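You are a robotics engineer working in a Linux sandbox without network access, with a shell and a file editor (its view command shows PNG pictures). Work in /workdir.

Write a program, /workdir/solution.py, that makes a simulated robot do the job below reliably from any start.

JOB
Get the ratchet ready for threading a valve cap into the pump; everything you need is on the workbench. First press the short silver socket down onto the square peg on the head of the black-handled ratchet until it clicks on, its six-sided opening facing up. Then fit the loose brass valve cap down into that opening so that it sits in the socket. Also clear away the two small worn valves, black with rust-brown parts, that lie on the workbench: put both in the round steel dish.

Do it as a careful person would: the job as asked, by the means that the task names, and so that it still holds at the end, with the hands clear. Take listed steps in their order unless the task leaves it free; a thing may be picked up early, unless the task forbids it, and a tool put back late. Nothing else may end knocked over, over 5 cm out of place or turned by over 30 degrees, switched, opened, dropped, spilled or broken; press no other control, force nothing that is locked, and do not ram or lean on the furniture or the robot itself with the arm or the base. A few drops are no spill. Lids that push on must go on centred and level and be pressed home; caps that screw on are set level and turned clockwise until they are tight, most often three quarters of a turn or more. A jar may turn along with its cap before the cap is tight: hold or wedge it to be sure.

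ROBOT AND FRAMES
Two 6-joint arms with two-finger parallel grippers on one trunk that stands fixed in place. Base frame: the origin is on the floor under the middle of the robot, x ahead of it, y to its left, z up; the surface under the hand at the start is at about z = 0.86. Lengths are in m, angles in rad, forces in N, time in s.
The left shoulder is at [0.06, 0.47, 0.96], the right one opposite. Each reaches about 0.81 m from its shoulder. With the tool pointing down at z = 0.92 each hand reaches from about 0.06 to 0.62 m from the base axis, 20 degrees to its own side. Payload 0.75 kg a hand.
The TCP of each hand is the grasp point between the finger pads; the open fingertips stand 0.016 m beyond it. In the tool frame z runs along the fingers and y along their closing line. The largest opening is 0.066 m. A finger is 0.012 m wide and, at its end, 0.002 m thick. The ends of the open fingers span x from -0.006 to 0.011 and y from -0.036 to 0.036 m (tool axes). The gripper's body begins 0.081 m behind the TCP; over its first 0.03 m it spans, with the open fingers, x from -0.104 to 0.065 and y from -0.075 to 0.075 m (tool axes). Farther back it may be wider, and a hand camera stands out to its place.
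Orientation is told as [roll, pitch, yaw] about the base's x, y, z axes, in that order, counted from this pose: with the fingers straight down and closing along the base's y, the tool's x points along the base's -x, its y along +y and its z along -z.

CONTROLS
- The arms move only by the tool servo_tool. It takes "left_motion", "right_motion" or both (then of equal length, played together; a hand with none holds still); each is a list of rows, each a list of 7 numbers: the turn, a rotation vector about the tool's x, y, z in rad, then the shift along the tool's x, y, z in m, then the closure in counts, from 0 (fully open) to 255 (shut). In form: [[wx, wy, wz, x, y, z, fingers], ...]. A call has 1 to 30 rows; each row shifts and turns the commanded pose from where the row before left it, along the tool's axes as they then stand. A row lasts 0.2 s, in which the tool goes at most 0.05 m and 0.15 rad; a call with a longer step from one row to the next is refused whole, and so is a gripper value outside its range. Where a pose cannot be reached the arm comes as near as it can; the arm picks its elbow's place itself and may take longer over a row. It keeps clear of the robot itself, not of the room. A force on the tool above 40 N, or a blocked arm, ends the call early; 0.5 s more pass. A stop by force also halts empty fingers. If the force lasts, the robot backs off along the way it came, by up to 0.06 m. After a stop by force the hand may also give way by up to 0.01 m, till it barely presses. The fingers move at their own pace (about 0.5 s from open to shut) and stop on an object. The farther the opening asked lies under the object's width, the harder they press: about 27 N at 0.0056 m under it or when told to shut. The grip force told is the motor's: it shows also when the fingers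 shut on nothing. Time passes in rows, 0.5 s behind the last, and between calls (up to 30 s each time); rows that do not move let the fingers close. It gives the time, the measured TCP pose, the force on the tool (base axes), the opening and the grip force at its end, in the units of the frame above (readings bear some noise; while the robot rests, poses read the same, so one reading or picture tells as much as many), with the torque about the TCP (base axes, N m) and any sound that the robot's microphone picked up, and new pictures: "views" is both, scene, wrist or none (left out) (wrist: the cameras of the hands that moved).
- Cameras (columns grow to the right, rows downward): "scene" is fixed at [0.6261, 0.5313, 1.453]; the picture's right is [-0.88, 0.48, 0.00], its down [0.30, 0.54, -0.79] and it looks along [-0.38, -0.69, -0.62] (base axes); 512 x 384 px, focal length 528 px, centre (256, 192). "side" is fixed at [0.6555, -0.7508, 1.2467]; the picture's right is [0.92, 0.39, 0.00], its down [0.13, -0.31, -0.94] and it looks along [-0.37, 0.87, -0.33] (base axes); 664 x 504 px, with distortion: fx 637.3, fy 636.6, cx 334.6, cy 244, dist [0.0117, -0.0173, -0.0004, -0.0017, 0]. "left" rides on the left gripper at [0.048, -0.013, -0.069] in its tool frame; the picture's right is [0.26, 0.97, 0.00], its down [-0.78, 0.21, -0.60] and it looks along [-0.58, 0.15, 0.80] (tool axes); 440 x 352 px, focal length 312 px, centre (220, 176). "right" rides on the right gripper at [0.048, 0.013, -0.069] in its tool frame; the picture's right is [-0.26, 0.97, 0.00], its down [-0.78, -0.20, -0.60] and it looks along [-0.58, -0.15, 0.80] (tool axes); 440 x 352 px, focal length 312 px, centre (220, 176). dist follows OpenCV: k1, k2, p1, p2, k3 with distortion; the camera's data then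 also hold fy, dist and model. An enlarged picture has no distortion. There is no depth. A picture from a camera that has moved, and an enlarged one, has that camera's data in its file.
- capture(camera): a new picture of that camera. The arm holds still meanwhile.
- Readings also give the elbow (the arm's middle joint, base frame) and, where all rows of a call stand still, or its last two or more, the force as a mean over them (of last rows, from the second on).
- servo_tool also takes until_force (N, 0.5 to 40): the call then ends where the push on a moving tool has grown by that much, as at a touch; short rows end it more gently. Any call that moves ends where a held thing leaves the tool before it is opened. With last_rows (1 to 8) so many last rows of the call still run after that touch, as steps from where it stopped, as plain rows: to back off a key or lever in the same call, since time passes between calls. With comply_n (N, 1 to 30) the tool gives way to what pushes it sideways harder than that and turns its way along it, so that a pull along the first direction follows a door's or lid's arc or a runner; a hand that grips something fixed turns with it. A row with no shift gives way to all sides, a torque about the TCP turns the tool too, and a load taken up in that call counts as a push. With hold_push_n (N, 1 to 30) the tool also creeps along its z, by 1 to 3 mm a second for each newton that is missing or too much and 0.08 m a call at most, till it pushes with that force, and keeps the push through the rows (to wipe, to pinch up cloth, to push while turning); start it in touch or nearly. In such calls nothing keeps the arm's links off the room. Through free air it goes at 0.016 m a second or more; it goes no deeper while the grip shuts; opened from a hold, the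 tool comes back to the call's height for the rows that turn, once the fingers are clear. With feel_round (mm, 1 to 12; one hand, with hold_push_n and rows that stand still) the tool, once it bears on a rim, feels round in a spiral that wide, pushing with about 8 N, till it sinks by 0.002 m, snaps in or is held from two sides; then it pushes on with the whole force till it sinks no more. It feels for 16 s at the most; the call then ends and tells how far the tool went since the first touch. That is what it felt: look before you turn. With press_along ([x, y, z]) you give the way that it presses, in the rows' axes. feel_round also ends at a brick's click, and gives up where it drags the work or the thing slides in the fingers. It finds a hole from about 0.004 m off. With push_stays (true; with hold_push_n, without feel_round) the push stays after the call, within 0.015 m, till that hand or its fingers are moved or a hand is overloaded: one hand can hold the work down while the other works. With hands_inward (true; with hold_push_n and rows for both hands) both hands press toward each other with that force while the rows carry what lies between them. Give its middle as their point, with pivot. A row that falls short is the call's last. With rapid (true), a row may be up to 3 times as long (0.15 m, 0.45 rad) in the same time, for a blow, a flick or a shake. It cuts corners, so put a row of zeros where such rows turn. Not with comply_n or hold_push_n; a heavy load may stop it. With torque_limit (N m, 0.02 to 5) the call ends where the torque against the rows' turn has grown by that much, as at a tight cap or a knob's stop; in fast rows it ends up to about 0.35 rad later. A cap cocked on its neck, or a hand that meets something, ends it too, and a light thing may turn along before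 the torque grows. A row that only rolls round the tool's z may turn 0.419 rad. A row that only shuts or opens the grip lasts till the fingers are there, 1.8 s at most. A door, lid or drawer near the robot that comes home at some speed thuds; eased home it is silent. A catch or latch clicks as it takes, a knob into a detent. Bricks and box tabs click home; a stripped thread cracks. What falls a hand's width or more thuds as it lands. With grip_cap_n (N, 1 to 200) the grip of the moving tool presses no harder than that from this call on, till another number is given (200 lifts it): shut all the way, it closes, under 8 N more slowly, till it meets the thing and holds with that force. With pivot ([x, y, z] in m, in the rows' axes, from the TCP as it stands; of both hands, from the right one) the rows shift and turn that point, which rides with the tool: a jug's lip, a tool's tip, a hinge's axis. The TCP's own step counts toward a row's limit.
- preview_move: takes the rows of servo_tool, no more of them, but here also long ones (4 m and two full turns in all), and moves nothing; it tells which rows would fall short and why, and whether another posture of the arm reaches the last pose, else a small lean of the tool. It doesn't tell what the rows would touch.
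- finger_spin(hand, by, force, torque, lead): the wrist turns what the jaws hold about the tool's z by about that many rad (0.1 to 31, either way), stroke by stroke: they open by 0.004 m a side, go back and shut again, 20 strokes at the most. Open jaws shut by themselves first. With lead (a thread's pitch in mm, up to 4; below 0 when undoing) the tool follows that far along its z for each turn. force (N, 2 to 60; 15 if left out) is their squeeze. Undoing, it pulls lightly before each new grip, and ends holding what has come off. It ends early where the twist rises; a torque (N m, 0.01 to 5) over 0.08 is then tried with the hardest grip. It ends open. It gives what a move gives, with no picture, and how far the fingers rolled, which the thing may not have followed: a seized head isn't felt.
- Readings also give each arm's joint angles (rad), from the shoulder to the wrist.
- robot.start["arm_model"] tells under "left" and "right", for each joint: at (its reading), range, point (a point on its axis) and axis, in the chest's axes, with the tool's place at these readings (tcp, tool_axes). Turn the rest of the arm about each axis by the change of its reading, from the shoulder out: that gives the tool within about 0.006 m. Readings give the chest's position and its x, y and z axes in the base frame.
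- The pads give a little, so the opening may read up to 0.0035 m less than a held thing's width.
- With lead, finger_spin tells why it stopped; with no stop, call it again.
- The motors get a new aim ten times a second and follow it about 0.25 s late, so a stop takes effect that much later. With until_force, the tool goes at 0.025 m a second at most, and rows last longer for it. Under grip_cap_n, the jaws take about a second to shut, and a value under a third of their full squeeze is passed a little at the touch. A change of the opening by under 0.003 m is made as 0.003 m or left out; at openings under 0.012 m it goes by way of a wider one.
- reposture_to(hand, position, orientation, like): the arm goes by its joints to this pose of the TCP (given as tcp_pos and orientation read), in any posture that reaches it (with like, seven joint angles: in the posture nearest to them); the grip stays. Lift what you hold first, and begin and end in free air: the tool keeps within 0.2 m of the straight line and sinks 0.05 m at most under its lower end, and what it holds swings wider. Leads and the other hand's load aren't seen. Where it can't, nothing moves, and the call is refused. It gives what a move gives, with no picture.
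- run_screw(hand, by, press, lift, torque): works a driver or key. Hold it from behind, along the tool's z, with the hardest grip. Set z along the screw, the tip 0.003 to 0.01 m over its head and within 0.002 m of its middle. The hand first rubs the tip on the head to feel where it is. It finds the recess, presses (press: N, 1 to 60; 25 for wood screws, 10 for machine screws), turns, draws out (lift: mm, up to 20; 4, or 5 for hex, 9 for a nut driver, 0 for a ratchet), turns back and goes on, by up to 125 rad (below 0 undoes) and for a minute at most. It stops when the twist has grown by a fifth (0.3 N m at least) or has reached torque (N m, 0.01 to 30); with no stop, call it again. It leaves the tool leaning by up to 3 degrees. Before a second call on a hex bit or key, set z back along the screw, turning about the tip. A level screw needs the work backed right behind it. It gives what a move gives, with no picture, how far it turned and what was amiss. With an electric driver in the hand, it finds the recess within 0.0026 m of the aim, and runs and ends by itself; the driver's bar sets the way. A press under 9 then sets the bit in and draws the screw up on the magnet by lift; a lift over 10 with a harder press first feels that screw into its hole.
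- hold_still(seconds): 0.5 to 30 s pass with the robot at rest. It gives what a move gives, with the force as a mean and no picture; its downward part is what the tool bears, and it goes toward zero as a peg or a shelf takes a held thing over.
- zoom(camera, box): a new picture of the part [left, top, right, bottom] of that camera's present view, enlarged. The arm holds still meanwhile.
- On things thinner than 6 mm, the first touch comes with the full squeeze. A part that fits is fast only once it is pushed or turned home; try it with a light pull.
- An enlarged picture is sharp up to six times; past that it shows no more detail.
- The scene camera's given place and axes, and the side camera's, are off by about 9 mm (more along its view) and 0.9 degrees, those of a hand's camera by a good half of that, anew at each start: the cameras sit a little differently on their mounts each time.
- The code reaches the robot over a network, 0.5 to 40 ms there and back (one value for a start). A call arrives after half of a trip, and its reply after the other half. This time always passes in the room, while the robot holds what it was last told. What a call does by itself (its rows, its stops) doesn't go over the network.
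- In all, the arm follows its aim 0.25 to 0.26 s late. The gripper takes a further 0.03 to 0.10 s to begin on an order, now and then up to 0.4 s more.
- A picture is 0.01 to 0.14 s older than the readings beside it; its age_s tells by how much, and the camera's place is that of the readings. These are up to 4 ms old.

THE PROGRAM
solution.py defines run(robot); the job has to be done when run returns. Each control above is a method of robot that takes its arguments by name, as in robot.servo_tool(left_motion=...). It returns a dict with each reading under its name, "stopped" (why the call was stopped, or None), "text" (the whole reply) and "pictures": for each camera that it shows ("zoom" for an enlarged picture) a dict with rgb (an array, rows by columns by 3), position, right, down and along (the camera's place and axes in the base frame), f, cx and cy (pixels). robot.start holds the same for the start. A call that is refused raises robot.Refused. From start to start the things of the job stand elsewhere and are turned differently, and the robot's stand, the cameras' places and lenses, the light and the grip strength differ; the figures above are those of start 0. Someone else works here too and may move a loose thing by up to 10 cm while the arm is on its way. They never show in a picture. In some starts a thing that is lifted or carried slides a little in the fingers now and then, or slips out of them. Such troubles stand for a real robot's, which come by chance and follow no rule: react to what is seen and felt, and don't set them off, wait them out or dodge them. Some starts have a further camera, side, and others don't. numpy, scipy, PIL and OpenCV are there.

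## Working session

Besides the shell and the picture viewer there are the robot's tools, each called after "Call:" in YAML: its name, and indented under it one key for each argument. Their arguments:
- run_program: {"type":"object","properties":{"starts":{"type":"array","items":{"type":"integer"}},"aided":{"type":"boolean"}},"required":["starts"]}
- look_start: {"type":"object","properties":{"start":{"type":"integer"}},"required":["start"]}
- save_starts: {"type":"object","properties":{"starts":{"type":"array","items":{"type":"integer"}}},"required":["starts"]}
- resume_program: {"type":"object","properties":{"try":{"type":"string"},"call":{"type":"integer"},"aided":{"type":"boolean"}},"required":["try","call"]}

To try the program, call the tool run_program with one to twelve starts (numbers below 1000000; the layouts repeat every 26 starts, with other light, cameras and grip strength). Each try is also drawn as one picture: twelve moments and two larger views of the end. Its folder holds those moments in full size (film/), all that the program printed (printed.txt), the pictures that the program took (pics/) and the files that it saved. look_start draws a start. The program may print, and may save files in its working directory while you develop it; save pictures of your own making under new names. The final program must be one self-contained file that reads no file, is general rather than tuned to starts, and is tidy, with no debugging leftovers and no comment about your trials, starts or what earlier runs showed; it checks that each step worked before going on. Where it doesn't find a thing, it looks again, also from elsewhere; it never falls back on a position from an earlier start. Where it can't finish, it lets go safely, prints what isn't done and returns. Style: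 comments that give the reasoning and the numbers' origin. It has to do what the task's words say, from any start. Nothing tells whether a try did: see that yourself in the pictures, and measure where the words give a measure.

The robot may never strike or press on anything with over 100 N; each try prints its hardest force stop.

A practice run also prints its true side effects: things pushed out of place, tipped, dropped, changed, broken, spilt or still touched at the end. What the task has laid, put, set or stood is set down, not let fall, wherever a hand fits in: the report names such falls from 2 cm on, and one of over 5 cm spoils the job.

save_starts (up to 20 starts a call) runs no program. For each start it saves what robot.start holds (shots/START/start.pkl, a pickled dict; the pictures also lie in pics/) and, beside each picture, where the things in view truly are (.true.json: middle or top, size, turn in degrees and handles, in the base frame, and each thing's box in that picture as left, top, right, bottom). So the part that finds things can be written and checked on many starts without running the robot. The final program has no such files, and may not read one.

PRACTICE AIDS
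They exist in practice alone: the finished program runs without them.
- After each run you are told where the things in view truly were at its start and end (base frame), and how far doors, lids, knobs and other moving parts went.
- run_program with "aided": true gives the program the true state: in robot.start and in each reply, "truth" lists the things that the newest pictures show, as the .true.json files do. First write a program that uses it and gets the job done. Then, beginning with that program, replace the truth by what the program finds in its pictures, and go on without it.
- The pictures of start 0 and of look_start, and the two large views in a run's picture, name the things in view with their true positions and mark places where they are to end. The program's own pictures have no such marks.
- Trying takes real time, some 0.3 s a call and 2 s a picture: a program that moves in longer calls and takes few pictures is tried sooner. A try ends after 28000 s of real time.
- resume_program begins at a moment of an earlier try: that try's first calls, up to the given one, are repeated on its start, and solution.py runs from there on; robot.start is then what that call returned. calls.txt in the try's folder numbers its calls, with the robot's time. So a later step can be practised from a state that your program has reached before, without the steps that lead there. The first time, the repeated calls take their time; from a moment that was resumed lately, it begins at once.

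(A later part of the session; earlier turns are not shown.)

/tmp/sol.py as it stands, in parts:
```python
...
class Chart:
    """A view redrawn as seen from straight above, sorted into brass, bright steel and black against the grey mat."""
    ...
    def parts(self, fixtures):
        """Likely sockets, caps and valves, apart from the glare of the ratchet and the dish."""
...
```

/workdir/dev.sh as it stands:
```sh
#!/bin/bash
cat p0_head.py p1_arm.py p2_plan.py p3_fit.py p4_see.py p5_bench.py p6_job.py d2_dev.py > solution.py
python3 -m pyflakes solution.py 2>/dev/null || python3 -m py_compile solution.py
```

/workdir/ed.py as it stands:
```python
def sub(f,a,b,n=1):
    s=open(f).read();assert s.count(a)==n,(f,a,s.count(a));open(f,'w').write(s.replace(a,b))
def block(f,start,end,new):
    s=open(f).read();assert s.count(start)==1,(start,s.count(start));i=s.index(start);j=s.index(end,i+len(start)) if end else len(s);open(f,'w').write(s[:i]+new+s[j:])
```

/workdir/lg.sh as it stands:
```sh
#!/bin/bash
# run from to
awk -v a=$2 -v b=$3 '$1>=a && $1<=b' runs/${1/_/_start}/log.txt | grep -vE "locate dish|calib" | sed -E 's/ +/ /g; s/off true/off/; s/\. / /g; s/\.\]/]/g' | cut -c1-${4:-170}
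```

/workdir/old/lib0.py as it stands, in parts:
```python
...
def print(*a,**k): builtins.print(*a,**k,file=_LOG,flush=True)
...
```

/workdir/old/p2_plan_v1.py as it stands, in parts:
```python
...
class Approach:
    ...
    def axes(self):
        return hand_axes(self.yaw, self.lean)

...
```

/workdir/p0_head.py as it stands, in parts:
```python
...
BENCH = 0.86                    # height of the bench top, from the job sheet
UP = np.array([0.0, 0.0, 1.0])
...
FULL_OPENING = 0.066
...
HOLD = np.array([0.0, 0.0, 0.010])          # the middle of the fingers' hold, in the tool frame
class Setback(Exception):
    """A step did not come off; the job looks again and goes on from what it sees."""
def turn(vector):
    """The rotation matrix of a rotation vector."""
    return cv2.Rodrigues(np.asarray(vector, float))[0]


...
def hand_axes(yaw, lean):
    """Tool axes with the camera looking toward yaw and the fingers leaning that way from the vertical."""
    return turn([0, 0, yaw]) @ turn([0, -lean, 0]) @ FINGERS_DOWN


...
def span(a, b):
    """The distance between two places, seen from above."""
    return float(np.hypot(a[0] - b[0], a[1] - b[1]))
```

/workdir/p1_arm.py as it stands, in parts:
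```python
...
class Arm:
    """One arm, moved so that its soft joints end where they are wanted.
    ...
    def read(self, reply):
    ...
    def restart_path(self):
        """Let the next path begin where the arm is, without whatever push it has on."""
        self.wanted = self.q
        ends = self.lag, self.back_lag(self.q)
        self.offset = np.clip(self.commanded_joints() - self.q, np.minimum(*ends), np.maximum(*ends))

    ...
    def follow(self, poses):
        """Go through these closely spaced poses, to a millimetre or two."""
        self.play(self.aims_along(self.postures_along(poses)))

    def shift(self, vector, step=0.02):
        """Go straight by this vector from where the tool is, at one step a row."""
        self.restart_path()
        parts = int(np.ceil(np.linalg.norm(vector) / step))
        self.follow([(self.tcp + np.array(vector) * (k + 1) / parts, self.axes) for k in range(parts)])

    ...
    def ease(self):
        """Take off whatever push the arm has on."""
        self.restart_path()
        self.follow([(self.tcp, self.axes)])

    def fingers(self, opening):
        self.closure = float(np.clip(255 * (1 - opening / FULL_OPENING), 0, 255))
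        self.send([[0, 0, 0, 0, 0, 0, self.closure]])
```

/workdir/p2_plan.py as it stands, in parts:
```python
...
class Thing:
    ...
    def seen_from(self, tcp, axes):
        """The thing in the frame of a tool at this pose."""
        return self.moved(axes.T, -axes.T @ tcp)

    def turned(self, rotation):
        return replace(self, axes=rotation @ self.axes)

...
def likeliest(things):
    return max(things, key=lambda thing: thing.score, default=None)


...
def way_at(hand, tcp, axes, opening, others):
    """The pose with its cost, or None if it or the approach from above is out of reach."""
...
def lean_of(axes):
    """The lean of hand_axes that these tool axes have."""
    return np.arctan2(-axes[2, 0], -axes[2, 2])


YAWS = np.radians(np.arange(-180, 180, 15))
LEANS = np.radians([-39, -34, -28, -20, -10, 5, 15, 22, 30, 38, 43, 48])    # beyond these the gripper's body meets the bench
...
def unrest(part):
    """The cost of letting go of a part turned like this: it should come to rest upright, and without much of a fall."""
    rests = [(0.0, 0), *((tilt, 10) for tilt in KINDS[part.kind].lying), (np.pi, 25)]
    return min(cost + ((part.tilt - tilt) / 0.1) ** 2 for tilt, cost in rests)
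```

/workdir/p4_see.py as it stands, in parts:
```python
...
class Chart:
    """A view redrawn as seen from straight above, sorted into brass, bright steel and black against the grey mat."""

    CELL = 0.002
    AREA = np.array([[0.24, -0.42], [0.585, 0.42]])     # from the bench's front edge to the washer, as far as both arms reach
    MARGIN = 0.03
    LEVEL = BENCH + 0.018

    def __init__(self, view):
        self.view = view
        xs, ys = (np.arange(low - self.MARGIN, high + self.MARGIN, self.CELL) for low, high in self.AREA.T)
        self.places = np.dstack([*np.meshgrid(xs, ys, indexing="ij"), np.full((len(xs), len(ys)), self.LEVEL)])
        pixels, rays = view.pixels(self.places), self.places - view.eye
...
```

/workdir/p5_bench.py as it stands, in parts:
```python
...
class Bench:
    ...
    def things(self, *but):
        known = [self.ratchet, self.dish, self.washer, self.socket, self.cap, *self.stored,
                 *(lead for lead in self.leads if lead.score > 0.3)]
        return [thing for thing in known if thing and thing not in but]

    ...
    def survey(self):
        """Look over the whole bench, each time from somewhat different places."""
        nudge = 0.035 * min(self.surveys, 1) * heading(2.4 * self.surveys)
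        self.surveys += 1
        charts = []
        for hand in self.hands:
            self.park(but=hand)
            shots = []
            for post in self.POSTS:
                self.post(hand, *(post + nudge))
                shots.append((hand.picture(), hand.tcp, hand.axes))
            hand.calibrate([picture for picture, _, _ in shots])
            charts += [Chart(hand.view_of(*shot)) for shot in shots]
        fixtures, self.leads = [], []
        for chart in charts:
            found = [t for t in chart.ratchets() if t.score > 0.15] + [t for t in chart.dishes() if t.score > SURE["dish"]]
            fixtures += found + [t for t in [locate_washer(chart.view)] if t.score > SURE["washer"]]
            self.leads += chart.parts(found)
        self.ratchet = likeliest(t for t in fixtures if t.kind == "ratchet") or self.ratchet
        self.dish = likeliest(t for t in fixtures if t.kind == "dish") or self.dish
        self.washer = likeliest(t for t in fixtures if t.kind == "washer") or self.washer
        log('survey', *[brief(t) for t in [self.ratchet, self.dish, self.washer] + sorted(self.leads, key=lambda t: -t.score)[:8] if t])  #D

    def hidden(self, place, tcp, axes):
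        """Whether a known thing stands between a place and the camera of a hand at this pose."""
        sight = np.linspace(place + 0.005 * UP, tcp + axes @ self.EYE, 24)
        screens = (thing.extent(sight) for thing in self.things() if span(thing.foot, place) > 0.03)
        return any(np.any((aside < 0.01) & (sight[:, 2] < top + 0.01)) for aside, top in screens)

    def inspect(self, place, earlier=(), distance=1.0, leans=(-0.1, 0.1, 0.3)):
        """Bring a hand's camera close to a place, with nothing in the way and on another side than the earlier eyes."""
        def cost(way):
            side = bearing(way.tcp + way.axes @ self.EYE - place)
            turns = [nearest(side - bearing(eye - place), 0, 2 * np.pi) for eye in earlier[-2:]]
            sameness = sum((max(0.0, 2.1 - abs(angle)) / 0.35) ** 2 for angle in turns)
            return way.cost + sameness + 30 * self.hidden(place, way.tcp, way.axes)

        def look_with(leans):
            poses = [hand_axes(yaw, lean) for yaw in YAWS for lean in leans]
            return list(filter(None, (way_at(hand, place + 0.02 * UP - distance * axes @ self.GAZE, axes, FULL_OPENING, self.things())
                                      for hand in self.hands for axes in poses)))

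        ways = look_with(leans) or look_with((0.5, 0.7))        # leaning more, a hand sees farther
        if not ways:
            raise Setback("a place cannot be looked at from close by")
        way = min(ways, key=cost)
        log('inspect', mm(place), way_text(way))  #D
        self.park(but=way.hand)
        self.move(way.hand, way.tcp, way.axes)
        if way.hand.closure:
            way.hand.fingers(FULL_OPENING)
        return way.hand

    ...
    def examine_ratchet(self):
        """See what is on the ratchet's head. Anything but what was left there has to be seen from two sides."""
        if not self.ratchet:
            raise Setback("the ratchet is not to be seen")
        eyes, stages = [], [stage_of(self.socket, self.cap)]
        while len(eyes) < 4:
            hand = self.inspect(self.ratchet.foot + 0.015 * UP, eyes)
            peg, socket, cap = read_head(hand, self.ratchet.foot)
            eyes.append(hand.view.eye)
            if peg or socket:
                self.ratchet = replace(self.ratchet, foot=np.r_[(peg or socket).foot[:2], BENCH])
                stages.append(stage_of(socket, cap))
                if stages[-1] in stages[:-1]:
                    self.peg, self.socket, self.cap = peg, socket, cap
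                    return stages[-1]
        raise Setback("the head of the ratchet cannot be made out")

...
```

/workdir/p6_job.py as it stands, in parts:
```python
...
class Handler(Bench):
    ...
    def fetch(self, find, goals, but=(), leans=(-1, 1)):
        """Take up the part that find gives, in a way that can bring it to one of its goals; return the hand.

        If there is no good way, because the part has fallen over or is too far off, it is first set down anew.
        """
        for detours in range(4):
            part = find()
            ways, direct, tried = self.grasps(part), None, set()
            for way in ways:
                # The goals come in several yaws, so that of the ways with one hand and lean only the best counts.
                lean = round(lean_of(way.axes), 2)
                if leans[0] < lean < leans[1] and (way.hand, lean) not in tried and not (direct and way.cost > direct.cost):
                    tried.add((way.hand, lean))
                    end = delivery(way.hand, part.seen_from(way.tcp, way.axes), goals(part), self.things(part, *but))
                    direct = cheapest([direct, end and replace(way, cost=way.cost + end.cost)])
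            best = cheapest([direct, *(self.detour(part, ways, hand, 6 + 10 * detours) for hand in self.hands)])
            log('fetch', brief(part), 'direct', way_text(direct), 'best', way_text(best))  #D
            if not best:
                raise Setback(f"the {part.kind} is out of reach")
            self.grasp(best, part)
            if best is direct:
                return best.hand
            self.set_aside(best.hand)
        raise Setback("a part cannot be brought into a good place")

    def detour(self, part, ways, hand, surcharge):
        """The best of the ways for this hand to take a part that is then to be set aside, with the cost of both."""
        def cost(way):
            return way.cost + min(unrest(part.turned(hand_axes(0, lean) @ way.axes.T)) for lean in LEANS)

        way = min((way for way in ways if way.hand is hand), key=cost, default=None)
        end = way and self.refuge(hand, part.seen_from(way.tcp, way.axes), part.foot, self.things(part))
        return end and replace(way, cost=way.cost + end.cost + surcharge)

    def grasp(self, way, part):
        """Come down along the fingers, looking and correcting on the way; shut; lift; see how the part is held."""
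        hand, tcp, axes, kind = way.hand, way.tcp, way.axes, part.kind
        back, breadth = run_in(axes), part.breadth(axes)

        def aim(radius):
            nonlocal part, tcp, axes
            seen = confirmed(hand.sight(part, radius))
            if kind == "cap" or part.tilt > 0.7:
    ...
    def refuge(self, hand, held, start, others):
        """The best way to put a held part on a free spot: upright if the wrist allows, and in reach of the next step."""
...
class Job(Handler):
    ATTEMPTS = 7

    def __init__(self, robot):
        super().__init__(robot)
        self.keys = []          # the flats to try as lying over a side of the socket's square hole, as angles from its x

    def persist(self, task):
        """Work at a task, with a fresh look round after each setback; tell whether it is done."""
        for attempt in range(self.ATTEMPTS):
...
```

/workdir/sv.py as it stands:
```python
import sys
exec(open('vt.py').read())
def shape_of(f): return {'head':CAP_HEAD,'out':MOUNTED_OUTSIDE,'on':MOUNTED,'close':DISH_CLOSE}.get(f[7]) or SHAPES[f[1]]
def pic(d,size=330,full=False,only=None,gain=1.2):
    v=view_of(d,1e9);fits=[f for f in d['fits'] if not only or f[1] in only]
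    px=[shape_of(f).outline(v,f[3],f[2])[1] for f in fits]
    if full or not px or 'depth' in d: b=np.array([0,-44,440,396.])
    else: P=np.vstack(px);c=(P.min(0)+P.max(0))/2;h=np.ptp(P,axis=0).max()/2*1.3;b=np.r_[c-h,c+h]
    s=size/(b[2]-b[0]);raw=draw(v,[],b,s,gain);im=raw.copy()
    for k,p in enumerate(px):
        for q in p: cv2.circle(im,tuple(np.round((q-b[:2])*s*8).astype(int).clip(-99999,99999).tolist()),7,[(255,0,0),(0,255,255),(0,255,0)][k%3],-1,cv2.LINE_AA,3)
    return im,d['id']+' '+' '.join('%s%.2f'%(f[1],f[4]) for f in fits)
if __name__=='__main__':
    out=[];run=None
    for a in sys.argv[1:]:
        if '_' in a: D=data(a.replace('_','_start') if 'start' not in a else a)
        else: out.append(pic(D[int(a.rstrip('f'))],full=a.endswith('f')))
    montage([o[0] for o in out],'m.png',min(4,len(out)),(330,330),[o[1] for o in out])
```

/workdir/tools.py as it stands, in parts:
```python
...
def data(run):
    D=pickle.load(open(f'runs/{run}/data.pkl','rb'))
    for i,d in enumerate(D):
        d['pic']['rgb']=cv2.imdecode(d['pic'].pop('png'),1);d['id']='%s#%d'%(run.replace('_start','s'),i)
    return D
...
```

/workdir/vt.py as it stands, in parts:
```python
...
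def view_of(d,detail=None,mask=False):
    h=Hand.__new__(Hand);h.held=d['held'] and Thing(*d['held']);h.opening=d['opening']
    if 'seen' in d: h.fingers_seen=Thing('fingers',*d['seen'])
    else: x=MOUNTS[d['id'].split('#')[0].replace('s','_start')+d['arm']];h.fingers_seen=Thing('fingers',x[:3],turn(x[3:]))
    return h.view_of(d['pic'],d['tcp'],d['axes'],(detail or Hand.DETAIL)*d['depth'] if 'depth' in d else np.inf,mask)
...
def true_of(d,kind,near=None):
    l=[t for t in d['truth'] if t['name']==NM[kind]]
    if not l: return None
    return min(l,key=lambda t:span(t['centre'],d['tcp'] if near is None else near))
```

View /workdir/m.png

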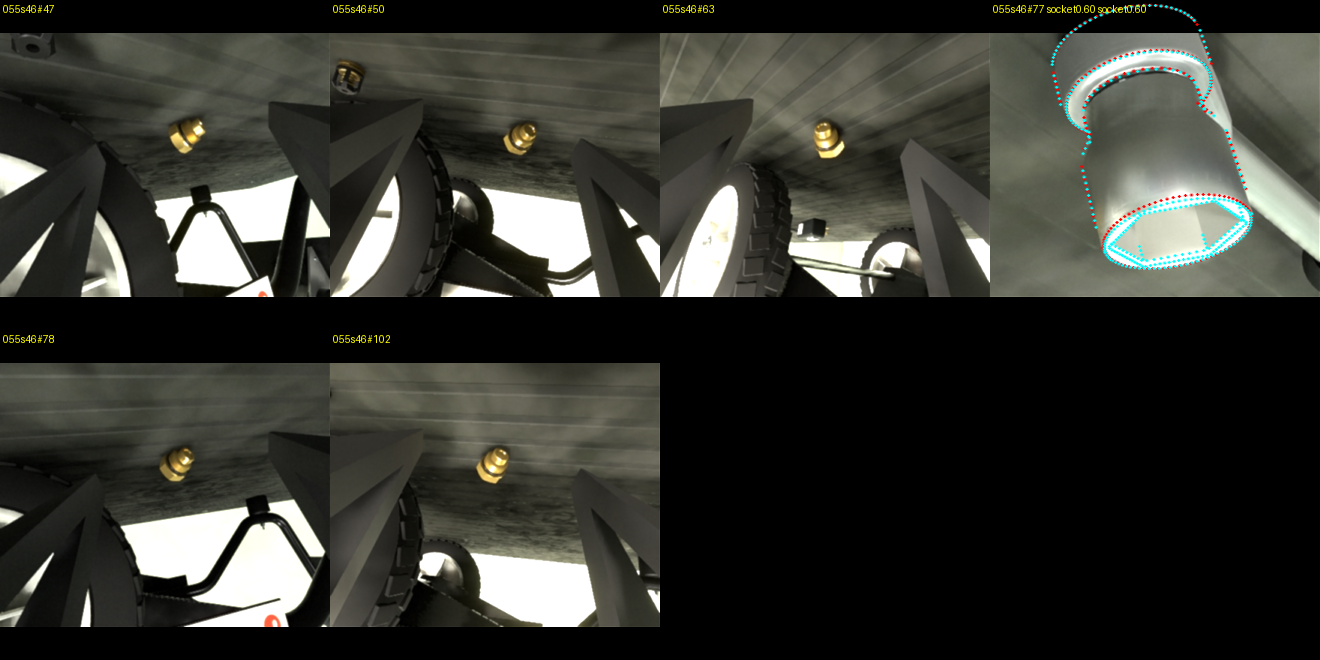

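View /workdir/runs/055_start46/film.png

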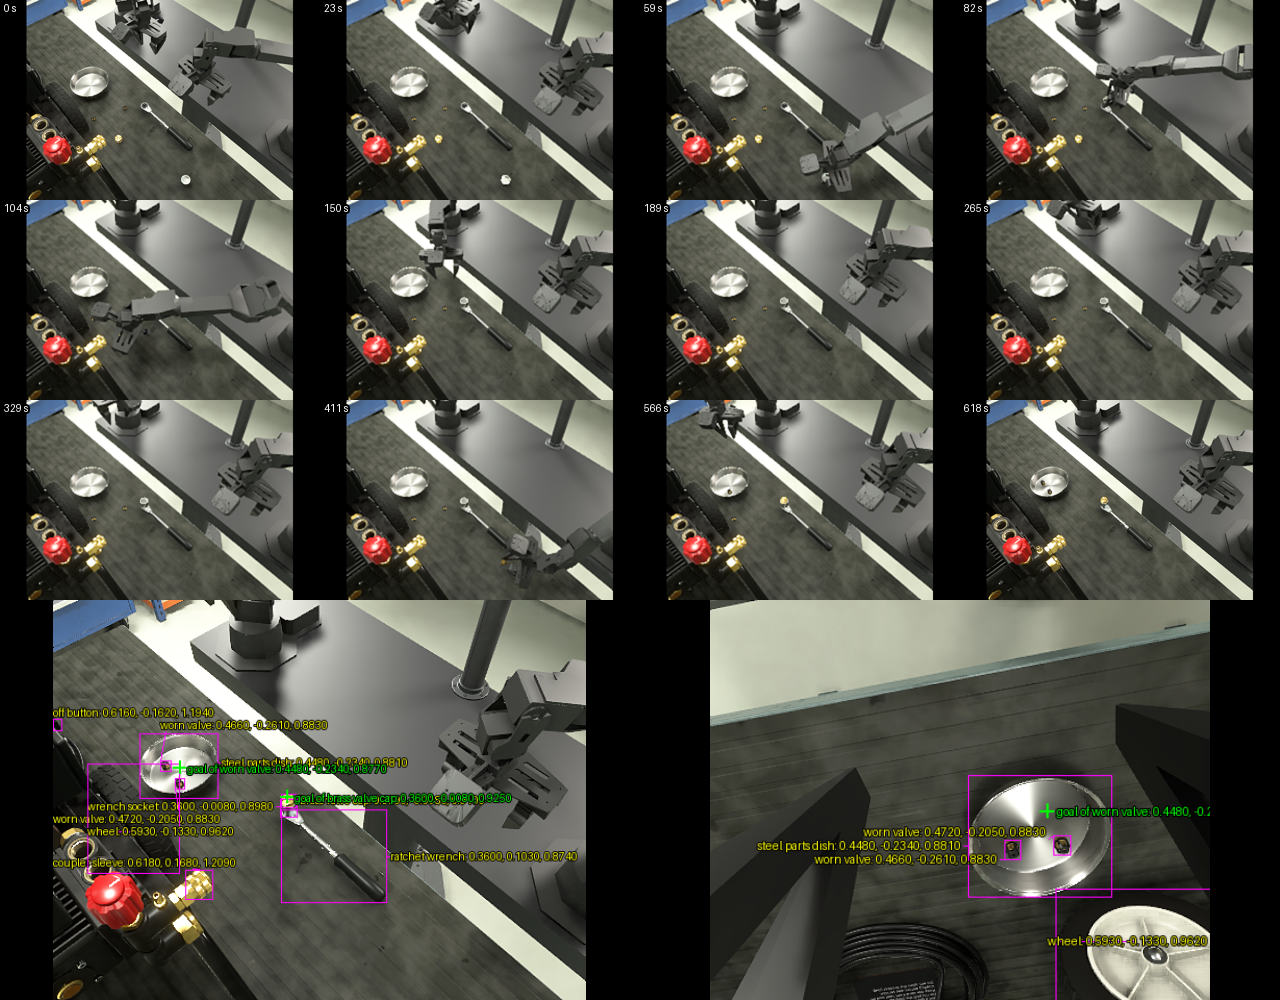

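```bash
cd /workdir && cat vt.py | head -50; cat t_sv2.py | head -50
```

```text
from tools import *
def log(*a): print(*a)
def mm(v): return (np.array(v)*1e3).round(1)
_show=show
def show(*a): pass
exec(''.join(open(f).read() for f in ('p0_head.py','p1_arm.py','p2_plan.py','p3_fit.py','p4_see.py')))
np.set_printoptions(legacy='1.25',suppress=True,linewidth=200,precision=2)
def draw(view,items,box=None,scale=2,gain=1.0):
    im=np.clip(view.rgb*gain,0,255).astype(np.uint8)
    if box is None: box=(0,0,im.shape[1],im.shape[0])
    M=np.float32([[scale,0,-scale*box[0]],[0,scale,-scale*box[1]]])
    im=cv2.warpAffine(im,M,(int(scale*(box[2]-box[0])),int(scale*(box[3]-box[1]))),flags=cv2.INTER_CUBIC)
    for k,fit in enumerate(items):
        _,px,_=SHAPES[fit.kind].outline(view,fit.axes,fit.foot)
        for p in px: cv2.circle(im,tuple(np.round((p-box[:2])*scale*8).astype(int).clip(-99999,99999).tolist()),8,[(255,0,0),(0,255,255),(0,255,0)][k%3],-1,cv2.LINE_AA,3)
    return im
def crop(view,items,size=220,m=1.25,gain=1.3):
    f=items[0];_,px,_=SHAPES[f.kind].outline(view,f.axes,f.foot);c=(px.min(0)+px.max(0))/2;h=np.ptp(px,axis=0).max()/2*m
    b=np.r_[c-h,c+h];return draw(view,items,b,size/(b[2]-b[0]),gain)
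MOUNTS=pickle.load(open('mounts.pkl','rb'))
def view_of(d,detail=None,mask=False):
    h=Hand.__new__(Hand);h.held=d['held'] and Thing(*d['held']);h.opening=d['opening']
    if 'seen' in d: h.fingers_seen=Thing('fingers',*d['seen'])
    else: x=MOUNTS[d['id'].split('#')[0].replace('s','_start')+d['arm']];h.fingers_seen=Thing('fingers',x[:3],turn(x[3:]))
    return h.view_of(d['pic'],d['tcp'],d['axes'],(detail or Hand.DETAIL)*d['depth'] if 'depth' in d else np.inf,mask)
NM={'socket':'wrench socket','cap':'brass valve cap','valve':'worn valve','dish':'steel parts dish','peg':'ratchet wrench drive','ratchet':'ratchet wrench drive'}
def true_of(d,kind,near=None):
    l=[t for t in d['truth'] if t['name']==NM[kind]]
    if not l: return None
    return min(l,key=lambda t:span(t['centre'],d['tcp'] if near is None else near))
exec(open('vt.py').read());exec(open('sh.py').read());exec(open('sp.py').read())
D=[d for d in alldata() if d['tag']=='survey']
ims=[];lab=[]
for i in (0,1,12,13,24,25,36,37,60,61,88,89,112,113,140):
    d=D[i];v=view_of(d);c=Chart(v)
    im=(np.dstack([np.maximum(c.brass,c.bright),np.maximum(c.brass*.6,c.bright),np.maximum(c.bright,c.dark*.6)])*225+30)*c.known[...,None]
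    im=im.astype(np.uint8).copy()
    def P(p): return tuple(((p-c.places[0,0])[1::-1]/CELL).round().astype(int).tolist())
    r=c.ratchet()
    if r.score>.4: cv2.line(im,P(r.foot),P(r.foot+.22*heading(r.yaw)),(0,255,0));cv2.circle(im,P(r.foot),4,(0,255,0))
    ds=c.dish()
    for x in ds: cv2.circle(im,P(x.foot),37,(255,0,255))
    for p,*f in c.parts([]): cv2.circle(im,P(p),7,(255,0,0))
    ims.append(im[::-1,::-1]);lab.append('%s r%.2f d%s'%(d['id'],r.score,np.round([x.score for x in ds],2)))
montage(ims,'m.png',3,(587,250),lab)
```

```bash
cd /workdir && ./lg.sh 055_51 115 690 150 | grep -vE "press|vantage|move|load\?|locate|inspect|notice|opening" | head -90
```

```text
 121 #35 identify cap(266,194,4 t3 y4 s0.65) d [ 1.3 -3 3.9] | off [ 4 -5 3] tilt 0
 121 fetch cap(266,194,4 t3 y3 s0.67) direct [left yaw 3 lean 15 cost 1.0] best [left yaw 3 lean 15 cost 1.0]
 128 SETBACK the cap is not where it was
 156 survey ratchet(321,31,0 t0 y87 s0.30) dish(370,-107,-6 t4 y0 s0.87) washer(530,-91,102 t87 y-5 s0.92) valve(472,97,0 t0 y0 s1.00) valve(474,95,0 
 166 #48 identify cap(279,120,9 t77 y-20 s0.64) d [ 3 12.1 8.8] | off [ 4 -7 2] tilt 78
 166 fetch cap(278,120,9 t77 y-18 s0.65) direct None best [left yaw 1 lean 22 cost 28.0]
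 184 #53 load cap(274,120,22 t86 y-5 s0.52) d [-0.8 0.2 2.7] | off [ 0 -10 1] tilt 92
 184 aside [left yaw -30 lean 15 cost 12.4] cap(416,251,11 t86 y-37 s0.52)
 192 #54 load cap(417,252,34 t92 y-27 s0.71) d [0.5 0.8 1.7] | off [ 2 -5 1] tilt 89
 204 #56 identify cap(421,253,11 t81 y-46 s0.62) d [10.2 10.3 10.8] | off [ 7 -4 3] tilt 78
 204 fetch cap(421,253,11 t81 y-45 s0.62) direct None best [left yaw -120 lean -28 cost 22.9]
 223 #61 load cap(414,246,19 t79 y-48 s0.73) d [-0.9 0.6 -1.1] | off [ 2 -9 -0] tilt 76
 223 aside [left yaw -60 lean 48 cost 2.0] cap(450,201,0 t4 y-28 s0.73)
 231 #62 load cap(451,201,21 t4 y-28 s0.69) d [0.4 0.4 0.6] | off [-6 -2 -5] tilt 1
 249 #64 identify cap(464,196,5 t3 y31 s0.67) d [ 3 -2.8 4.9] | off [ 4 -4 4] tilt 0
 249 fetch cap(464,196,5 t3 y31 s0.67) direct [left yaw -29 lean 15 cost 0.0] best [left yaw -29 lean 15 cost 0.0]
 264 #69 load cap(461,195,12 t3 y31 s0.66) d [0 0.1 0.3] | off [ 3 -5 1] tilt 1
 264 seat [left yaw -57 lean 15 cost 0.0]
 266 SETBACK stopped in row 4 (left hand): the held thing left the tool; the commanded pose is now the measured one
 292 survey ratchet(325,24,0 t0 y93 s0.76) dish(370,-109,-4 t4 y0 s0.87) washer(530,-92,102 t87 y-4 s0.92) valve(471,97,0 t0 y0 s1.00) valve(498,-43,0
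 305 #80 identify cap(464,202,7 t78 y2 s0.64) d [-4.3 16.3 7.2] | off [ 8 1 -0] tilt 78
 305 fetch cap(464,202,7 t78 y2 s0.64) direct None best [left yaw -71 lean 15 cost 16.4]
 326 #85 load cap(454,196,18 t78 y-0 s0.63) d [-0.4 -0.1 0.2] | off [ 0 -4 -1] tilt 79
 326 aside [left yaw -30 lean 15 cost 10.1] cap(399,246,8 t78 y42 s0.63)
 332 #86 load cap(400,246,29 t79 y45 s0.63) d [ 0.3 -0.1 -0.6] | off [ 2 -5 1] tilt 82
 346 #88 identify cap(402,254,2 t77 y42 s0.63) d [-16.5 -0.3 2.2] | off [ 4 3 -5] tilt 78
 346 fetch cap(402,254,1 t77 y42 s0.65) direct None best [left yaw -29 lean 15 cost 26.0]
 366 #95 load cap(398,247,19 t76 y38 s0.66) d [-0.6 -0.5 -0.3] | off [ 2 -4 1] tilt 79
 366 aside [left yaw -30 lean 15 cost 10.2] cap(399,246,8 t75 y39 s0.66)
 371 #96 load cap(400,247,29 t75 y39 s0.65) d [ 0.2 0.1 -0.1] | off [ 2 -4 1] tilt 78
 385 #98 identify cap(407,252,8 t75 y40 s0.64) d [-13.1 9.7 7.6] | off [8 1 1] tilt 78
 385 fetch cap(407,252,8 t75 y40 s0.65) direct None best [left yaw -29 lean 15 cost 36.2]
 404 #103 load cap(399,246,19 t76 y39 s0.66) d [-0.6 -0.3 -0 ] | off [ 2 -5 1] tilt 78
 404 aside [left yaw -30 lean 15 cost 10.2] cap(399,246,8 t75 y39 s0.66)
 408 #104 load cap(398,247,26 t75 y39 s0.64) d [ 0.3 0.2 -0.1] | off [ 2 -4 1] tilt 78
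 420 #106 identify cap(404,244,13 t74 y37 s0.68) d [-13 4.7 12.8] | off [ 6 -6 6] tilt 78
 420 fetch cap(404,244,13 t75 y38 s0.68) direct None best [left yaw -30 lean -10 cost 46.8]
 438 #113 load cap(401,246,16 t76 y41 s0.63) d [ 0.2 -0.2 -0.3] | off [ 4 -2 -3] tilt 78
 438 aside [left yaw -30 lean -10 cost 10.9] cap(400,246,8 t76 y39 s0.63)
 443 #114 load cap(399,247,27 t76 y39 s0.64) d [-0.1 0.1 0.3] | off [ 4 -2 -3] tilt 78
 450 SETBACK a part cannot be brought into a good place
 477 survey ratchet(326,31,0 t0 y90 s0.82) dish(339,-117,1 t3 y1 s0.88) washer(529,-89,102 t87 y-0 s0.91) valve(495,-37,0 t0 y0 s1.00) valve(471,97,0 
 490 #125 identify cap(400,253,3 t76 y41 s0.72) d [-13.8 -3.1 3.4] | off [ 4 5 -4] tilt 78
 490 fetch cap(399,252,1 t76 y41 s0.73) direct None best [left yaw -29 lean -20 cost 16.3]
 510 #130 load cap(398,247,16 t76 y40 s0.71) d [-0.2 0 0.2] | off [ 4 -2 -4] tilt 78
 510 aside [left yaw -60 lean 48 cost 3.6] cap(429,202,1 t8 y-26 s0.71)
 518 #131 load cap(429,201,18 t9 y-21 s0.72) d [ 0.3 -1.3 -1 ] | off [-8 -2 -5] tilt 6
 553 #136 identify cap(445,199,6 t3 y41 s0.69) d [ 2.1 -0.9 6 ] | off [ 4 -6 6] tilt 0
 553 fetch cap(445,199,6 t3 y41 s0.70) direct [left yaw -19 lean 15 cost 0.1] best [left yaw -19 lean 15 cost 0.1]
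 568 #141 load cap(440,199,3 t3 y42 s0.62) d [ -0.6 -0.4 -10.4] | off [ 3 -5 2] tilt 0
 568 seat [left yaw -58 lean 13 cost 0.0]
 569 SETBACK stopped in row 1 (left hand): the held thing left the tool; the commanded pose is now the measured one
 597 survey ratchet(328,25,0 t0 y93 s0.42) dish(370,-110,-4 t4 y1 s0.86) washer(531,-92,102 t87 y8 s0.92) valve(499,-46,0 t0 y0 s1.00) valve(472,94,0 
 610 #152 identify cap(445,204,1 t3 y43 s0.71) d [-3.1 6.1 0.8] | off [ 8 -0 0] tilt 0
 610 fetch cap(445,205,0 t3 y43 s0.72) direct [left yaw -17 lean 15 cost 0.1] best [left yaw -17 lean 15 cost 0.1]
 629 #157 load cap(436,199,12 t3 y41 s0.63) d [-0.1 0.2 0 ] | off [ 3 -6 2] tilt 1
 629 seat [left yaw -57 lean 15 cost 0.0]
 634 #158 load cap(334,74,77 t3 y3 s0.59) d [-0.1 0.2 -0.1] | off [ 1 -7 0] tilt 1
 637 #161 load cap(330,48,61 t4 y2 s0.62) d [0.2 0.2 0.1] | off [ 1 -8 -0] tilt 1
 640 #164 load cap(292,15,59 t4 y2 s0.63) d [-0.1 -0.1 -0.4] | off [ 0 -8 -1] tilt 1
 643 #167 load cap(308,33,62 t4 y2 s0.64) d [ 0 0 -0.1] | off [ 0 -8 -1] tilt 1
 643 #168 trim socket(310,32,21 t4 y2 s0.59) d [-0.2 -0.1 0.5] | off [ 3 -8 -1] tilt 0
 646 hover -0.7 0.5 5.0 | true -0 1 5 tilt 1 yaw 0 ERR socket (0.4 -2.2 2.7) (0.2 -1.5 2.1) (-1.1 -0.6 -0.2) (-0.4 -1.1 1.0) final (-0.4 -0.9 0.5)
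 652 down 0.5 -1.5 -16.0 | true 1 0 -16 tilt 1 yaw 1
 654 cap depth 16.0 tilt 0
 660 #173 cap_on cap(309,30,39 t6 y-177 s0.68) d [-0.8 -1.6 15.9] | off [ 2 -7 1] tilt 4
 660 cap depth 16.1 tilt 5
 667 stored
 674 #176 identify valve(484,-52,1 t1 y33 s0.61) d [ 3.4 -3.7 1.1] | off [ 4 -7 1] tilt 0
 674 fetch valve(484,-51,3 t3 y35 s0.68) direct [left yaw -30 lean 43 cost 10.0] best [left yaw -30 lean 43 cost 10.0]
```

```bash
cd /workdir && grep -n "def data\|def alldata" -A8 tools.py | head -30; cat > t_far.py <<'E'
exec(open('vt.py').read())
import glob,sys
Chart.AREA=np.array([[0.24,-0.42],[0.62,0.42]])
tot=0
for r in sorted(glob.glob('runs/055_*')+glob.glob('runs/050_*')):
    D=data(r[5:]);out=[]
    for i,d in enumerate(D):
        if 'depth' in d or not d['truth'] or d['held']: continue
        v=view_of(d);c=Chart(v);tot+=1
        for l in c.parts([]):
            if l.foot[0]>0.575:
                t=true_of(d,l.kind,l.foot);ok=t and span(t['centre'],l.foot)<0.05
                out.append('#%d %s%s(%.0f,%.0f %.2f)'%(i,'OK ' if ok else '',l.kind,*l.foot[:2]*1e3,l.score))
    print(r[5:],len(out),' '.join(out)[:420])
print(tot)
E
python3 t_far.py
```

```text
29:def data(run):
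30-    D=pickle.load(open(f'runs/{run}/data.pkl','rb'))
31-    for i,d in enumerate(D):
32-        d['pic']['rgb']=cv2.imdecode(d['pic'].pop('png'),1);d['id']='%s#%d'%(run.replace('_start','s'),i)
33-    return D
34-def show(D,out='m.png',cols=4,size=(440,352)): montage([d['pic']['rgb'] for d in D],out,cols,size,[d['id']+' '+d['tag'] for d in D])
35-import os
36-def runs(pat='02[789]_*'): return sorted(os.path.basename(os.path.dirname(f)) for f in glob.glob(f'runs/{pat}/data.pkl'))
37:def alldata(pat='02[789]_*'): return [d for r in runs(pat) for d in data(r)]
050_start31 0 
050_start32 0 
050_start33 0 
050_start34 0 
050_start35 0 
050_start37 0 
050_start38 0 
050_start55 0 
055_start27 0 
055_start37 0 
055_start39 0 
055_start40 0 
055_start41 0 
055_start44 0 
055_start46 15 #37 OK cap(585,8 0.64) #38 OK cap(587,15 0.98) #49 OK cap(580,-10 0.95) #51 socket(586,-142 0.22) #54 OK cap(585,13 0.95) #63 OK cap(597,18 0.95) #63 OK cap(616,-4 0.83) #67 OK cap(579,-17 0.89) #68 OK cap(592,12 0.90) #69 OK cap(587,15 0.97) #84 OK cap(588,13 0.98) #93 OK cap(588,12 0.90) #94 OK cap(587,13 0.96) #102 OK cap(587,17 0.92) #102 OK cap(607,13 0.92)
055_start51 0 
385
```

```bash
cd /workdir && sed -i 's/\[\[0.24,-0.42\],\[0.62,0.42\]\]/[[0.24,-0.46],[0.63,0.46]]/; s/if l.foot\[0\]>0.575:/if l.foot[0]>0.6 or abs(l.foot[1])>0.40:/' t_far.py && python3 t_far.py | cut -c1-330
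```

```text
050_start31 0 
050_start32 0 
050_start33 0 
050_start34 1 #2 socket(452,428 0.18)
050_start35 0 
050_start37 12 #2 cap(389,403 0.14) #2 cap(460,413 0.24) #49 cap(390,403 0.11) #49 cap(460,411 0.38) #70 cap(460,414 0.14) #92 valve(394,405 0.29) #92 cap(462,413 0.24) #114 cap(458,409 0.40) #135 valve(394,401 0.15) #136 valve(394,406 0.19) #136 cap(460,413 0.10) #157 cap(460,411 0.22)
050_start38 2 #2 socket(459,412 0.33) #41 socket(463,415 0.17)
050_start55 0 
055_start27 0 
055_start37 2 #2 valve(393,406 0.29) #2 cap(462,413 0.29)
055_start39 0 
055_start40 0 
055_start41 0 
055_start44 1 #13 socket(612,389 0.40)
055_start46 5 #57 OK cap(632,-13 0.98) #63 OK cap(616,-4 0.83) #72 OK cap(626,-13 0.97) #97 OK cap(627,-11 0.98) #102 OK cap(607,13 0.92)
055_start51 0 
385
```

```bash
cd /workdir && python3 - <<'E'
from ed import *
sub('p4_see.py','[[0.24, -0.42], [0.585, 0.42]]','[[0.24, -0.45], [0.62, 0.45]]')
sub('p5_bench.py','''        self.ratchet = likeliest(t for t in fixtures if t.kind == "ratchet") or self.ratchet
        self.dish = likeliest(t for t in fixtures if t.kind == "dish") or self.dish
        self.washer = likeliest(t for t in fixtures if t.kind == "washer") or self.washer
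''','''        # The washer stays where it is, and a close look tells the ratchet's place better than a survey does.
        fixtures += filter(None, [self.washer, self.ratchet])
        self.ratchet, self.washer = (likeliest(t for t in fixtures if t.kind == kind) for kind in ("ratchet", "washer"))
        self.dish = likeliest(t for t in fixtures if t.kind == "dish") or self.dish
''')
sub('p5_bench.py','''                self.ratchet = replace(self.ratchet, foot=np.r_[(peg or socket).foot[:2], BENCH])
''','''                self.ratchet = replace(self.ratchet, foot=np.r_[(peg or socket).foot[:2], BENCH], score=1.0)
''')
sub('p5_bench.py','''        raise Setback("the head of the ratchet cannot be made out")''','''        self.ratchet = replace(self.ratchet, score=0.0)
        raise Setback("the head of the ratchet cannot be made out")''')
block('p5_bench.py','''            return way.cost + sameness + 30''','''        if not ways:''','''            flatness = 8 * (lean_of(way.axes) > max(leans) + 0.01)
            return way.cost + sameness + flatness + 30 * self.hidden(place, way.tcp, way.axes)

        # Leaning by 0.5, a hand sees farther and stays well back from the place, but its view is too flat to be good.
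        poses = [hand_axes(yaw, lean) for yaw in YAWS for lean in (*leans, 0.5)]
        ways = [way for hand, axes in product(self.hands, poses)
                if (way := way_at(hand, place + 0.02 * UP - distance * axes @ self.GAZE, axes, FULL_OPENING, self.things()))]
''')
block('p6_job.py','''    def detour(self''','''    def grasp(self''','''    def detour(self, part, ways, hand, earlier):
        """The best of the ways for this hand to take a part that is then to be set aside, with the cost of both.

        With each earlier detour another one costs more, above all one that would leave the part lying once again.
        """
        def cost(way):
            return way.cost + (1 + earlier) * min(unrest(part.turned(hand_axes(0, lean) @ way.axes.T)) for lean in LEANS)

        way = min((way for way in ways if way.hand is hand), key=cost, default=None)
        end = way and self.refuge(hand, part.seen_from(way.tcp, way.axes), part.foot, self.things(part))
        return end and replace(way, cost=way.cost + end.cost + 6 + earlier * (10 + unrest(end.goal)))

''')
sub('p6_job.py','self.detour(part, ways, hand, 6 + 10 * detours)','self.detour(part, ways, hand, detours)')
sub('p6_job.py','ATTEMPTS = 7','ATTEMPTS = 10')
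E
./dev.sh; sed -n 1,60p t_plan3.py
```

```text
import time,tools,sys
src=open('t_plan2.py').read();exec(src[:src.index('for s in range(26)')])
rng=np.random.default_rng(int(sys.argv[1]));C=[]
for s in range(26):
  for rep in range(3):
    rb=Rb();rb.start=tools.start(s);j=Job(rb);OUT.clear()
    T=[Thing(NM[t['name']],np.r_[t['centre'][:2],BENCH],turn(np.radians(t.get('yaw',90))*UP),1.0) for t in tools.truth(s) if t['name'] in NM]
    K=lambda k:[t for t in T if t.kind==k]
    j.ratchet,j.dish=K('ratchet')[0],K('dish')[0];j.washer=Thing('washer',j.ratchet.foot+[0.233-0.012,-0.126,0.102]);left=K('socket')+K('cap')+K('valve')
    left=left[rep:];t=left.pop(0)
    while True:
        p=t.foot+rng.uniform(0.04,0.1)*heading(rng.uniform(0,7))
        if p[0]>j.ratchet.foot[0]-0.05 and all(o.extent(p[None])[0][0]>0.025 for o in left+[j.ratchet,j.dish,j.washer]) and span(p,j.dish.foot)>0.08: break
    lie=rng.random()<0.4
    t=Thing(t.kind,p,turn(rng.uniform(0,7)*UP)@turn([0,KINDS[t.kind].lying[0]*lie,0]),1.0).resting(p)
    j.leads=list(left);j.find=lambda k:(t,None);j.find_socket=lambda:t;j.keys=[np.pi/6]
    try:
        if t.kind=='socket': j.mount_socket()
        elif t.kind=='cap': j.socket=Thing('socket',j.ratchet.foot+SEAT*UP);j.seat_cap()
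        else: j.socket=Thing('socket',j.ratchet.foot+SEAT*UP);j.cap=Thing('cap',j.socket.at(0.015));j.store_valve()
    except Stop: pass
    c=float(OUT[0].split(' c')[-1]) if not OUT[0].endswith('None') else 99;C.append(c)
    if c>17: print(s,t.kind,'lying' if lie else '',(p[:2]*1e3).round(),'axis',round(np.degrees(bearing(t.axis))),'wash gap %.0f'%(1e3*j.washer.extent(p[None])[0][0]),OUT[0])
print(np.percentile(C,[50,75,90]))
```

```bash
cd /workdir && ./lg.sh 055_44 90 240 210 | grep -E "hover|touch|slid|righted|down|press|twist|HEARD|thread|seat|cap depth|early"
```

```text
 101 thread 0 [left yaw -67 lean 14 cost 0.0]
 117 hover -5.5 -0.9 4.8 | true -7 -0 5 tilt 20 yaw -2 ERR peg (0.2 0.2 -3.5) (0.7 0.5 -2.7) (4.1 -0.8 -0.1) (2.4 -0.1 -1.4) final (1.2 -0.9 -0.7)
 121 touch -6.5 -0.3 -1.8 | true -9 -0 -2 tilt 20 yaw -2
 124 slid 3.5 -0.8 -1.9 | true 0 0 -2 tilt 19 yaw 1
 129 righted 3.8 -1.5 -6.3 | true -0 0 -8 tilt 3 yaw 1
 130 press [317.8 47.8 910.5] [-8.3 8.1 3.9] False
 131 press [317.7 47.8 910.2] [-4.9 4.4 9.1] False
 132 press [317.8 47.9 909.8] [-2.7 1.1 13.3] False
 132 press [318 47.9 909.5] [ 1.2 -6.6 19.8] False
 133 HEARD heard: snap
 133 press [317.8 48 908.7] [-4.4 2.6 19.4] True
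 163 seat [left yaw -71 lean 31 cost 0.4]
 180 hover -0.2 -0.7 4.5 | true -1 -2 6 tilt 1 yaw 0 ERR socket (-2.9 1.5 -4.1) (-1.5 1.5 -2.7) (2.1 1.6 0.6) (0.3 1.6 -1.0) final (0.5 1.2 -1.0)
 185 down 3.5 -2.4 -6.4 | true 3 -4 -6 tilt 1 yaw -4
 189 seat [left yaw -70 lean 31 cost 0.4]
 204 hover 0.1 -2.0 4.0 | true -1 -4 5 tilt 1 yaw 0 ERR socket (-3.2 3.3 -4.7) (-1.5 2.8 -3.1) (1.9 2.7 -0.2) (0.2 2.8 -1.6) final (0.9 2.0 -0.5)
 209 down 3.8 -2.3 -6.4 | true 2 -5 -6 tilt 1 yaw -5
 212 seat [left yaw -65 lean 31 cost 0.3]
 227 hover -0.5 0.0 3.9 | true -2 -1 4 tilt 1 yaw 0 ERR socket (-2.6 2.6 -3.4) (-0.8 1.9 -1.8) (2.2 1.6 0.8) (0.7 1.8 -0.5) final (1.4 1.3 0.4)
 232 down 2.2 0.1 -12.7 | true 1 -3 -12 tilt 1 yaw 0
 234 cap depth 12.7 tilt 1
 240 cap depth 15.7 tilt 5
```

```bash
cd /workdir && cat > t_drive.py <<'E'
from tools import *
import sys
for r in sys.argv[1:]:
    D=data(r);last=0;out=[]
    for i,d in enumerate(D):
        t=[t for t in d['truth'] or [] if t['name']=='ratchet wrench drive']
        if t and abs(t[0]['now']-last)>1.5: out.append('#%d t%.0f %.0f held %s'%(i,d['clock'],t[0]['now'],d['held'] and d['held'][0]));last=t[0]['now']
    print(r,out)
E
python3 t_drive.py 055_start44 050_start31 050_start35 048_start51; python3 sv.py 055_44 50 51 52 53 54 55 56 57 >/dev/null; ./lg.sh 055_44 160 240 120 | grep -E "#" | head -50
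```

```text
055_start44 ['#40 t129 9 held socket', '#64 t189 14 held cap', '#76 t212 20 held cap', '#88 t240 29 held None']
050_start31 ['#30 t106 16 held socket', '#53 t182 22 held None']
050_start35 ['#56 t195 15 held None']
048_start51 ['#42 t167 13 held socket', '#76 t260 28 held None']
 163 #52 load cap(473,73,9 t4 y25 s0.60) d [0.3 0.1 0.6] | off [ 5 8 -1] tilt 1
 168 #53 load cap(346,95,73 t3 y-11 s0.62) d [-0.1 -0.1 -0.7] | off [4 2 0] tilt 1
 168 #54 locate socket(318,46,25 t3 y-10 s0.56) d [ 1.6 -4.5 6.5] | off [4 2 3] tilt 0
 168 #55 locate socket(318,45,24 t3 y-10 s0.62) d [ 0.1 -1.1 -0.7] | off [4 1 2] tilt 0
 171 #56 load cap(338,66,68 t3 y-11 s0.61) d [0.3 0.3 0.1] | off [ 4 4 -1] tilt 1
 171 #57 locate socket(317,46,23 t3 y-10 s0.63) d [-0.7 1.5 -1.3] | off [3 2 1] tilt 0
 171 #58 locate socket(317,46,23 t3 y-10 s0.63) d [ 0 -0.2 -0.1] | off [3 2 1] tilt 0
 174 #59 load cap(302,36,67 t3 y-11 s0.62) d [-0.3 -0.1 -0.1] | off [ 5 4 -2] tilt 1
 174 #60 locate socket(316,50,19 t3 y-10 s0.59) d [-2 5 -4.6] | off [ 2 6 -3] tilt 0
 174 #61 locate socket(316,50,19 t3 y-10 s0.64) d [ 0 0 -0] | off [ 2 6 -3] tilt 0
 176 #62 load cap(319,52,65 t3 y-10 s0.63) d [ 0.2 -0.1 0.1] | off [ 5 3 -1] tilt 1
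 176 #63 trim socket(317,48,21 t3 y-10 s0.67) d [ 0.3 0.3 -0.1] | off [ 3 4 -1] tilt 0
 189 #64 load cap(316,44,65 t3 y-10 s0.63) d [-0.1 -0.1 0 ] | off [ 5 3 -2] tilt 1
 192 #65 load cap(349,91,79 t3 y-10 s0.61) d [ 0.1 0.1 -0.2] | off [4 2 0] tilt 1
 192 #66 locate socket(318,44,24 t3 y-5 s0.60) d [ 0.8 -4 3 ] | off [3 0 2] tilt 0
 192 #67 locate socket(318,44,24 t3 y-5 s0.66) d [-0 0.2 0.1] | off [3 0 2] tilt 0
 195 #68 load cap(336,64,68 t3 y-10 s0.63) d [-0.2 0.2 0.3] | off [ 4 3 -1] tilt 1
 195 #69 locate socket(317,46,23 t3 y-5 s0.64) d [-0.5 1.9 -1.5] | off [3 2 0] tilt 0
 195 #70 locate socket(317,46,22 t3 y-5 s0.62) d [-0 -0.1 -0.1] | off [3 2 0] tilt 0
 198 #71 load cap(301,31,69 t3 y-10 s0.60) d [ 0.2 -0.2 0.2] | off [ 5 4 -2] tilt 1
 198 #72 locate socket(316,49,20 t3 y-5 s0.65) d [-1.6 5.2 -4.6] | off [ 2 5 -2] tilt 0
 198 #73 locate socket(316,50,20 t3 y-5 s0.66) d [-0.1 0.2 0.1] | off [ 2 6 -2] tilt 0
 200 #74 load cap(318,47,67 t3 y-5 s0.61) d [ 0.3 -0.1 -0.4] | off [ 5 5 -2] tilt 1
 200 #75 trim socket(317,49,20 t3 y-5 s0.62) d [ 0.3 1 -1.1] | off [ 3 5 -2] tilt 0
 212 #76 load cap(317,46,62 t2 y-5 s0.62) d [-0.4 0.1 -0 ] | off [ 5 5 -2] tilt 1
 216 #77 load cap(346,95,75 t3 y-5 s0.61) d [-0 -0.1 0.2] | off [ 4 3 -1] tilt 1
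 216 #78 locate socket(318,45,23 t3 y0 s0.58) d [ 1.3 -4 3.3] | off [4 1 1] tilt 0
 216 #79 locate socket(318,45,23 t3 y0 s0.64) d [0 0.1 0.1] | off [4 1 1] tilt 0
 219 #80 load cap(335,67,66 t3 y-5 s0.61) d [ 0.1 0.2 -0.1] | off [ 5 4 -1] tilt 1
 219 #81 locate socket(318,47,22 t3 y0 s0.63) d [-0.3 2 -1.5] | off [ 4 3 -0] tilt 0
 219 #82 locate socket(318,47,22 t3 y0 s0.63) d [-0.1 0.1 -0 ] | off [ 4 3 -0] tilt 0
 222 #83 load cap(305,33,66 t3 y-5 s0.62) d [-0.1 0.1 0 ] | off [ 5 5 -3] tilt 1
 222 #84 locate socket(317,50,19 t3 y0 s0.61) d [-1.5 5.1 -4.2] | off [ 2 6 -3] tilt 0
 222 #85 locate socket(316,50,19 t3 y1 s0.65) d [-0.1 0.1 0.1] | off [ 2 6 -3] tilt 0
 224 #86 load cap(319,49,66 t3 y0 s0.60) d [ 0.2 -0.3 0 ] | off [ 6 5 -3] tilt 1
 224 #87 trim socket(317,50,19 t3 y0 s0.63) d [ 0 0.9 -0.9] | off [ 3 6 -2] tilt 0
 240 #88 locate peg(341,17,-6 t1 y23 s0.34) d [ 25.2 -33.4 -6 ] | off [ 26 -27 -6] tilt None
 240 #89 locate peg(342,17,-7 t0 y18 s0.34) d [ 0.4 0 -0.5] | off [ 27 -27 -6] tilt None
 240 #90 locate socket(316,51,19 t2 y-0 s0.47) d [ 0.2 0.8 -2.7] | off [ 2 7 -3] tilt 0
 240 #91 locate socket(317,50,18 t3 y0 s0.52) d [ 0.4 -0.8 -1 ] | off [ 3 6 -4] tilt 0
 240 #92 cap_on cap(319,49,35 t4 y-167 s0.66) d [ 1.8 -1.5 16.2] | off [ 3 8 -3] tilt 6
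```

```bash
cd /workdir && grep -E " 13[2-6]\.[0-9] s" runs/055_start44/calls.txt; cp solution.py /tmp/sol_dev.py; cat > x_drive.py <<'E'

def log(*a): pass
def mm(v): return (np.array(v)*1e3).round(1)
def run(robot):
    a=Arm(robot,'left');a.closure=255.0
    hold=a.tcp+a.axes@HOLD;ax=a.axes.copy();a.restart_path()
    a.follow([(hold-turn(t*UP)@ax@HOLD,turn(t*UP)@ax) for t in np.arange(0.05,0.75,0.05)])
    a.ease();a.fingers(0.05);a.shift(0.08*UP)
E
cat p0_head.py p1_arm.py x_drive.py > solution.py
```

```text
122 132.4 s servo_tool
123 133.2 s servo_tool
124 133.9 s servo_tool
125 134.8 s servo_tool
126 136.3 s servo_tool
```

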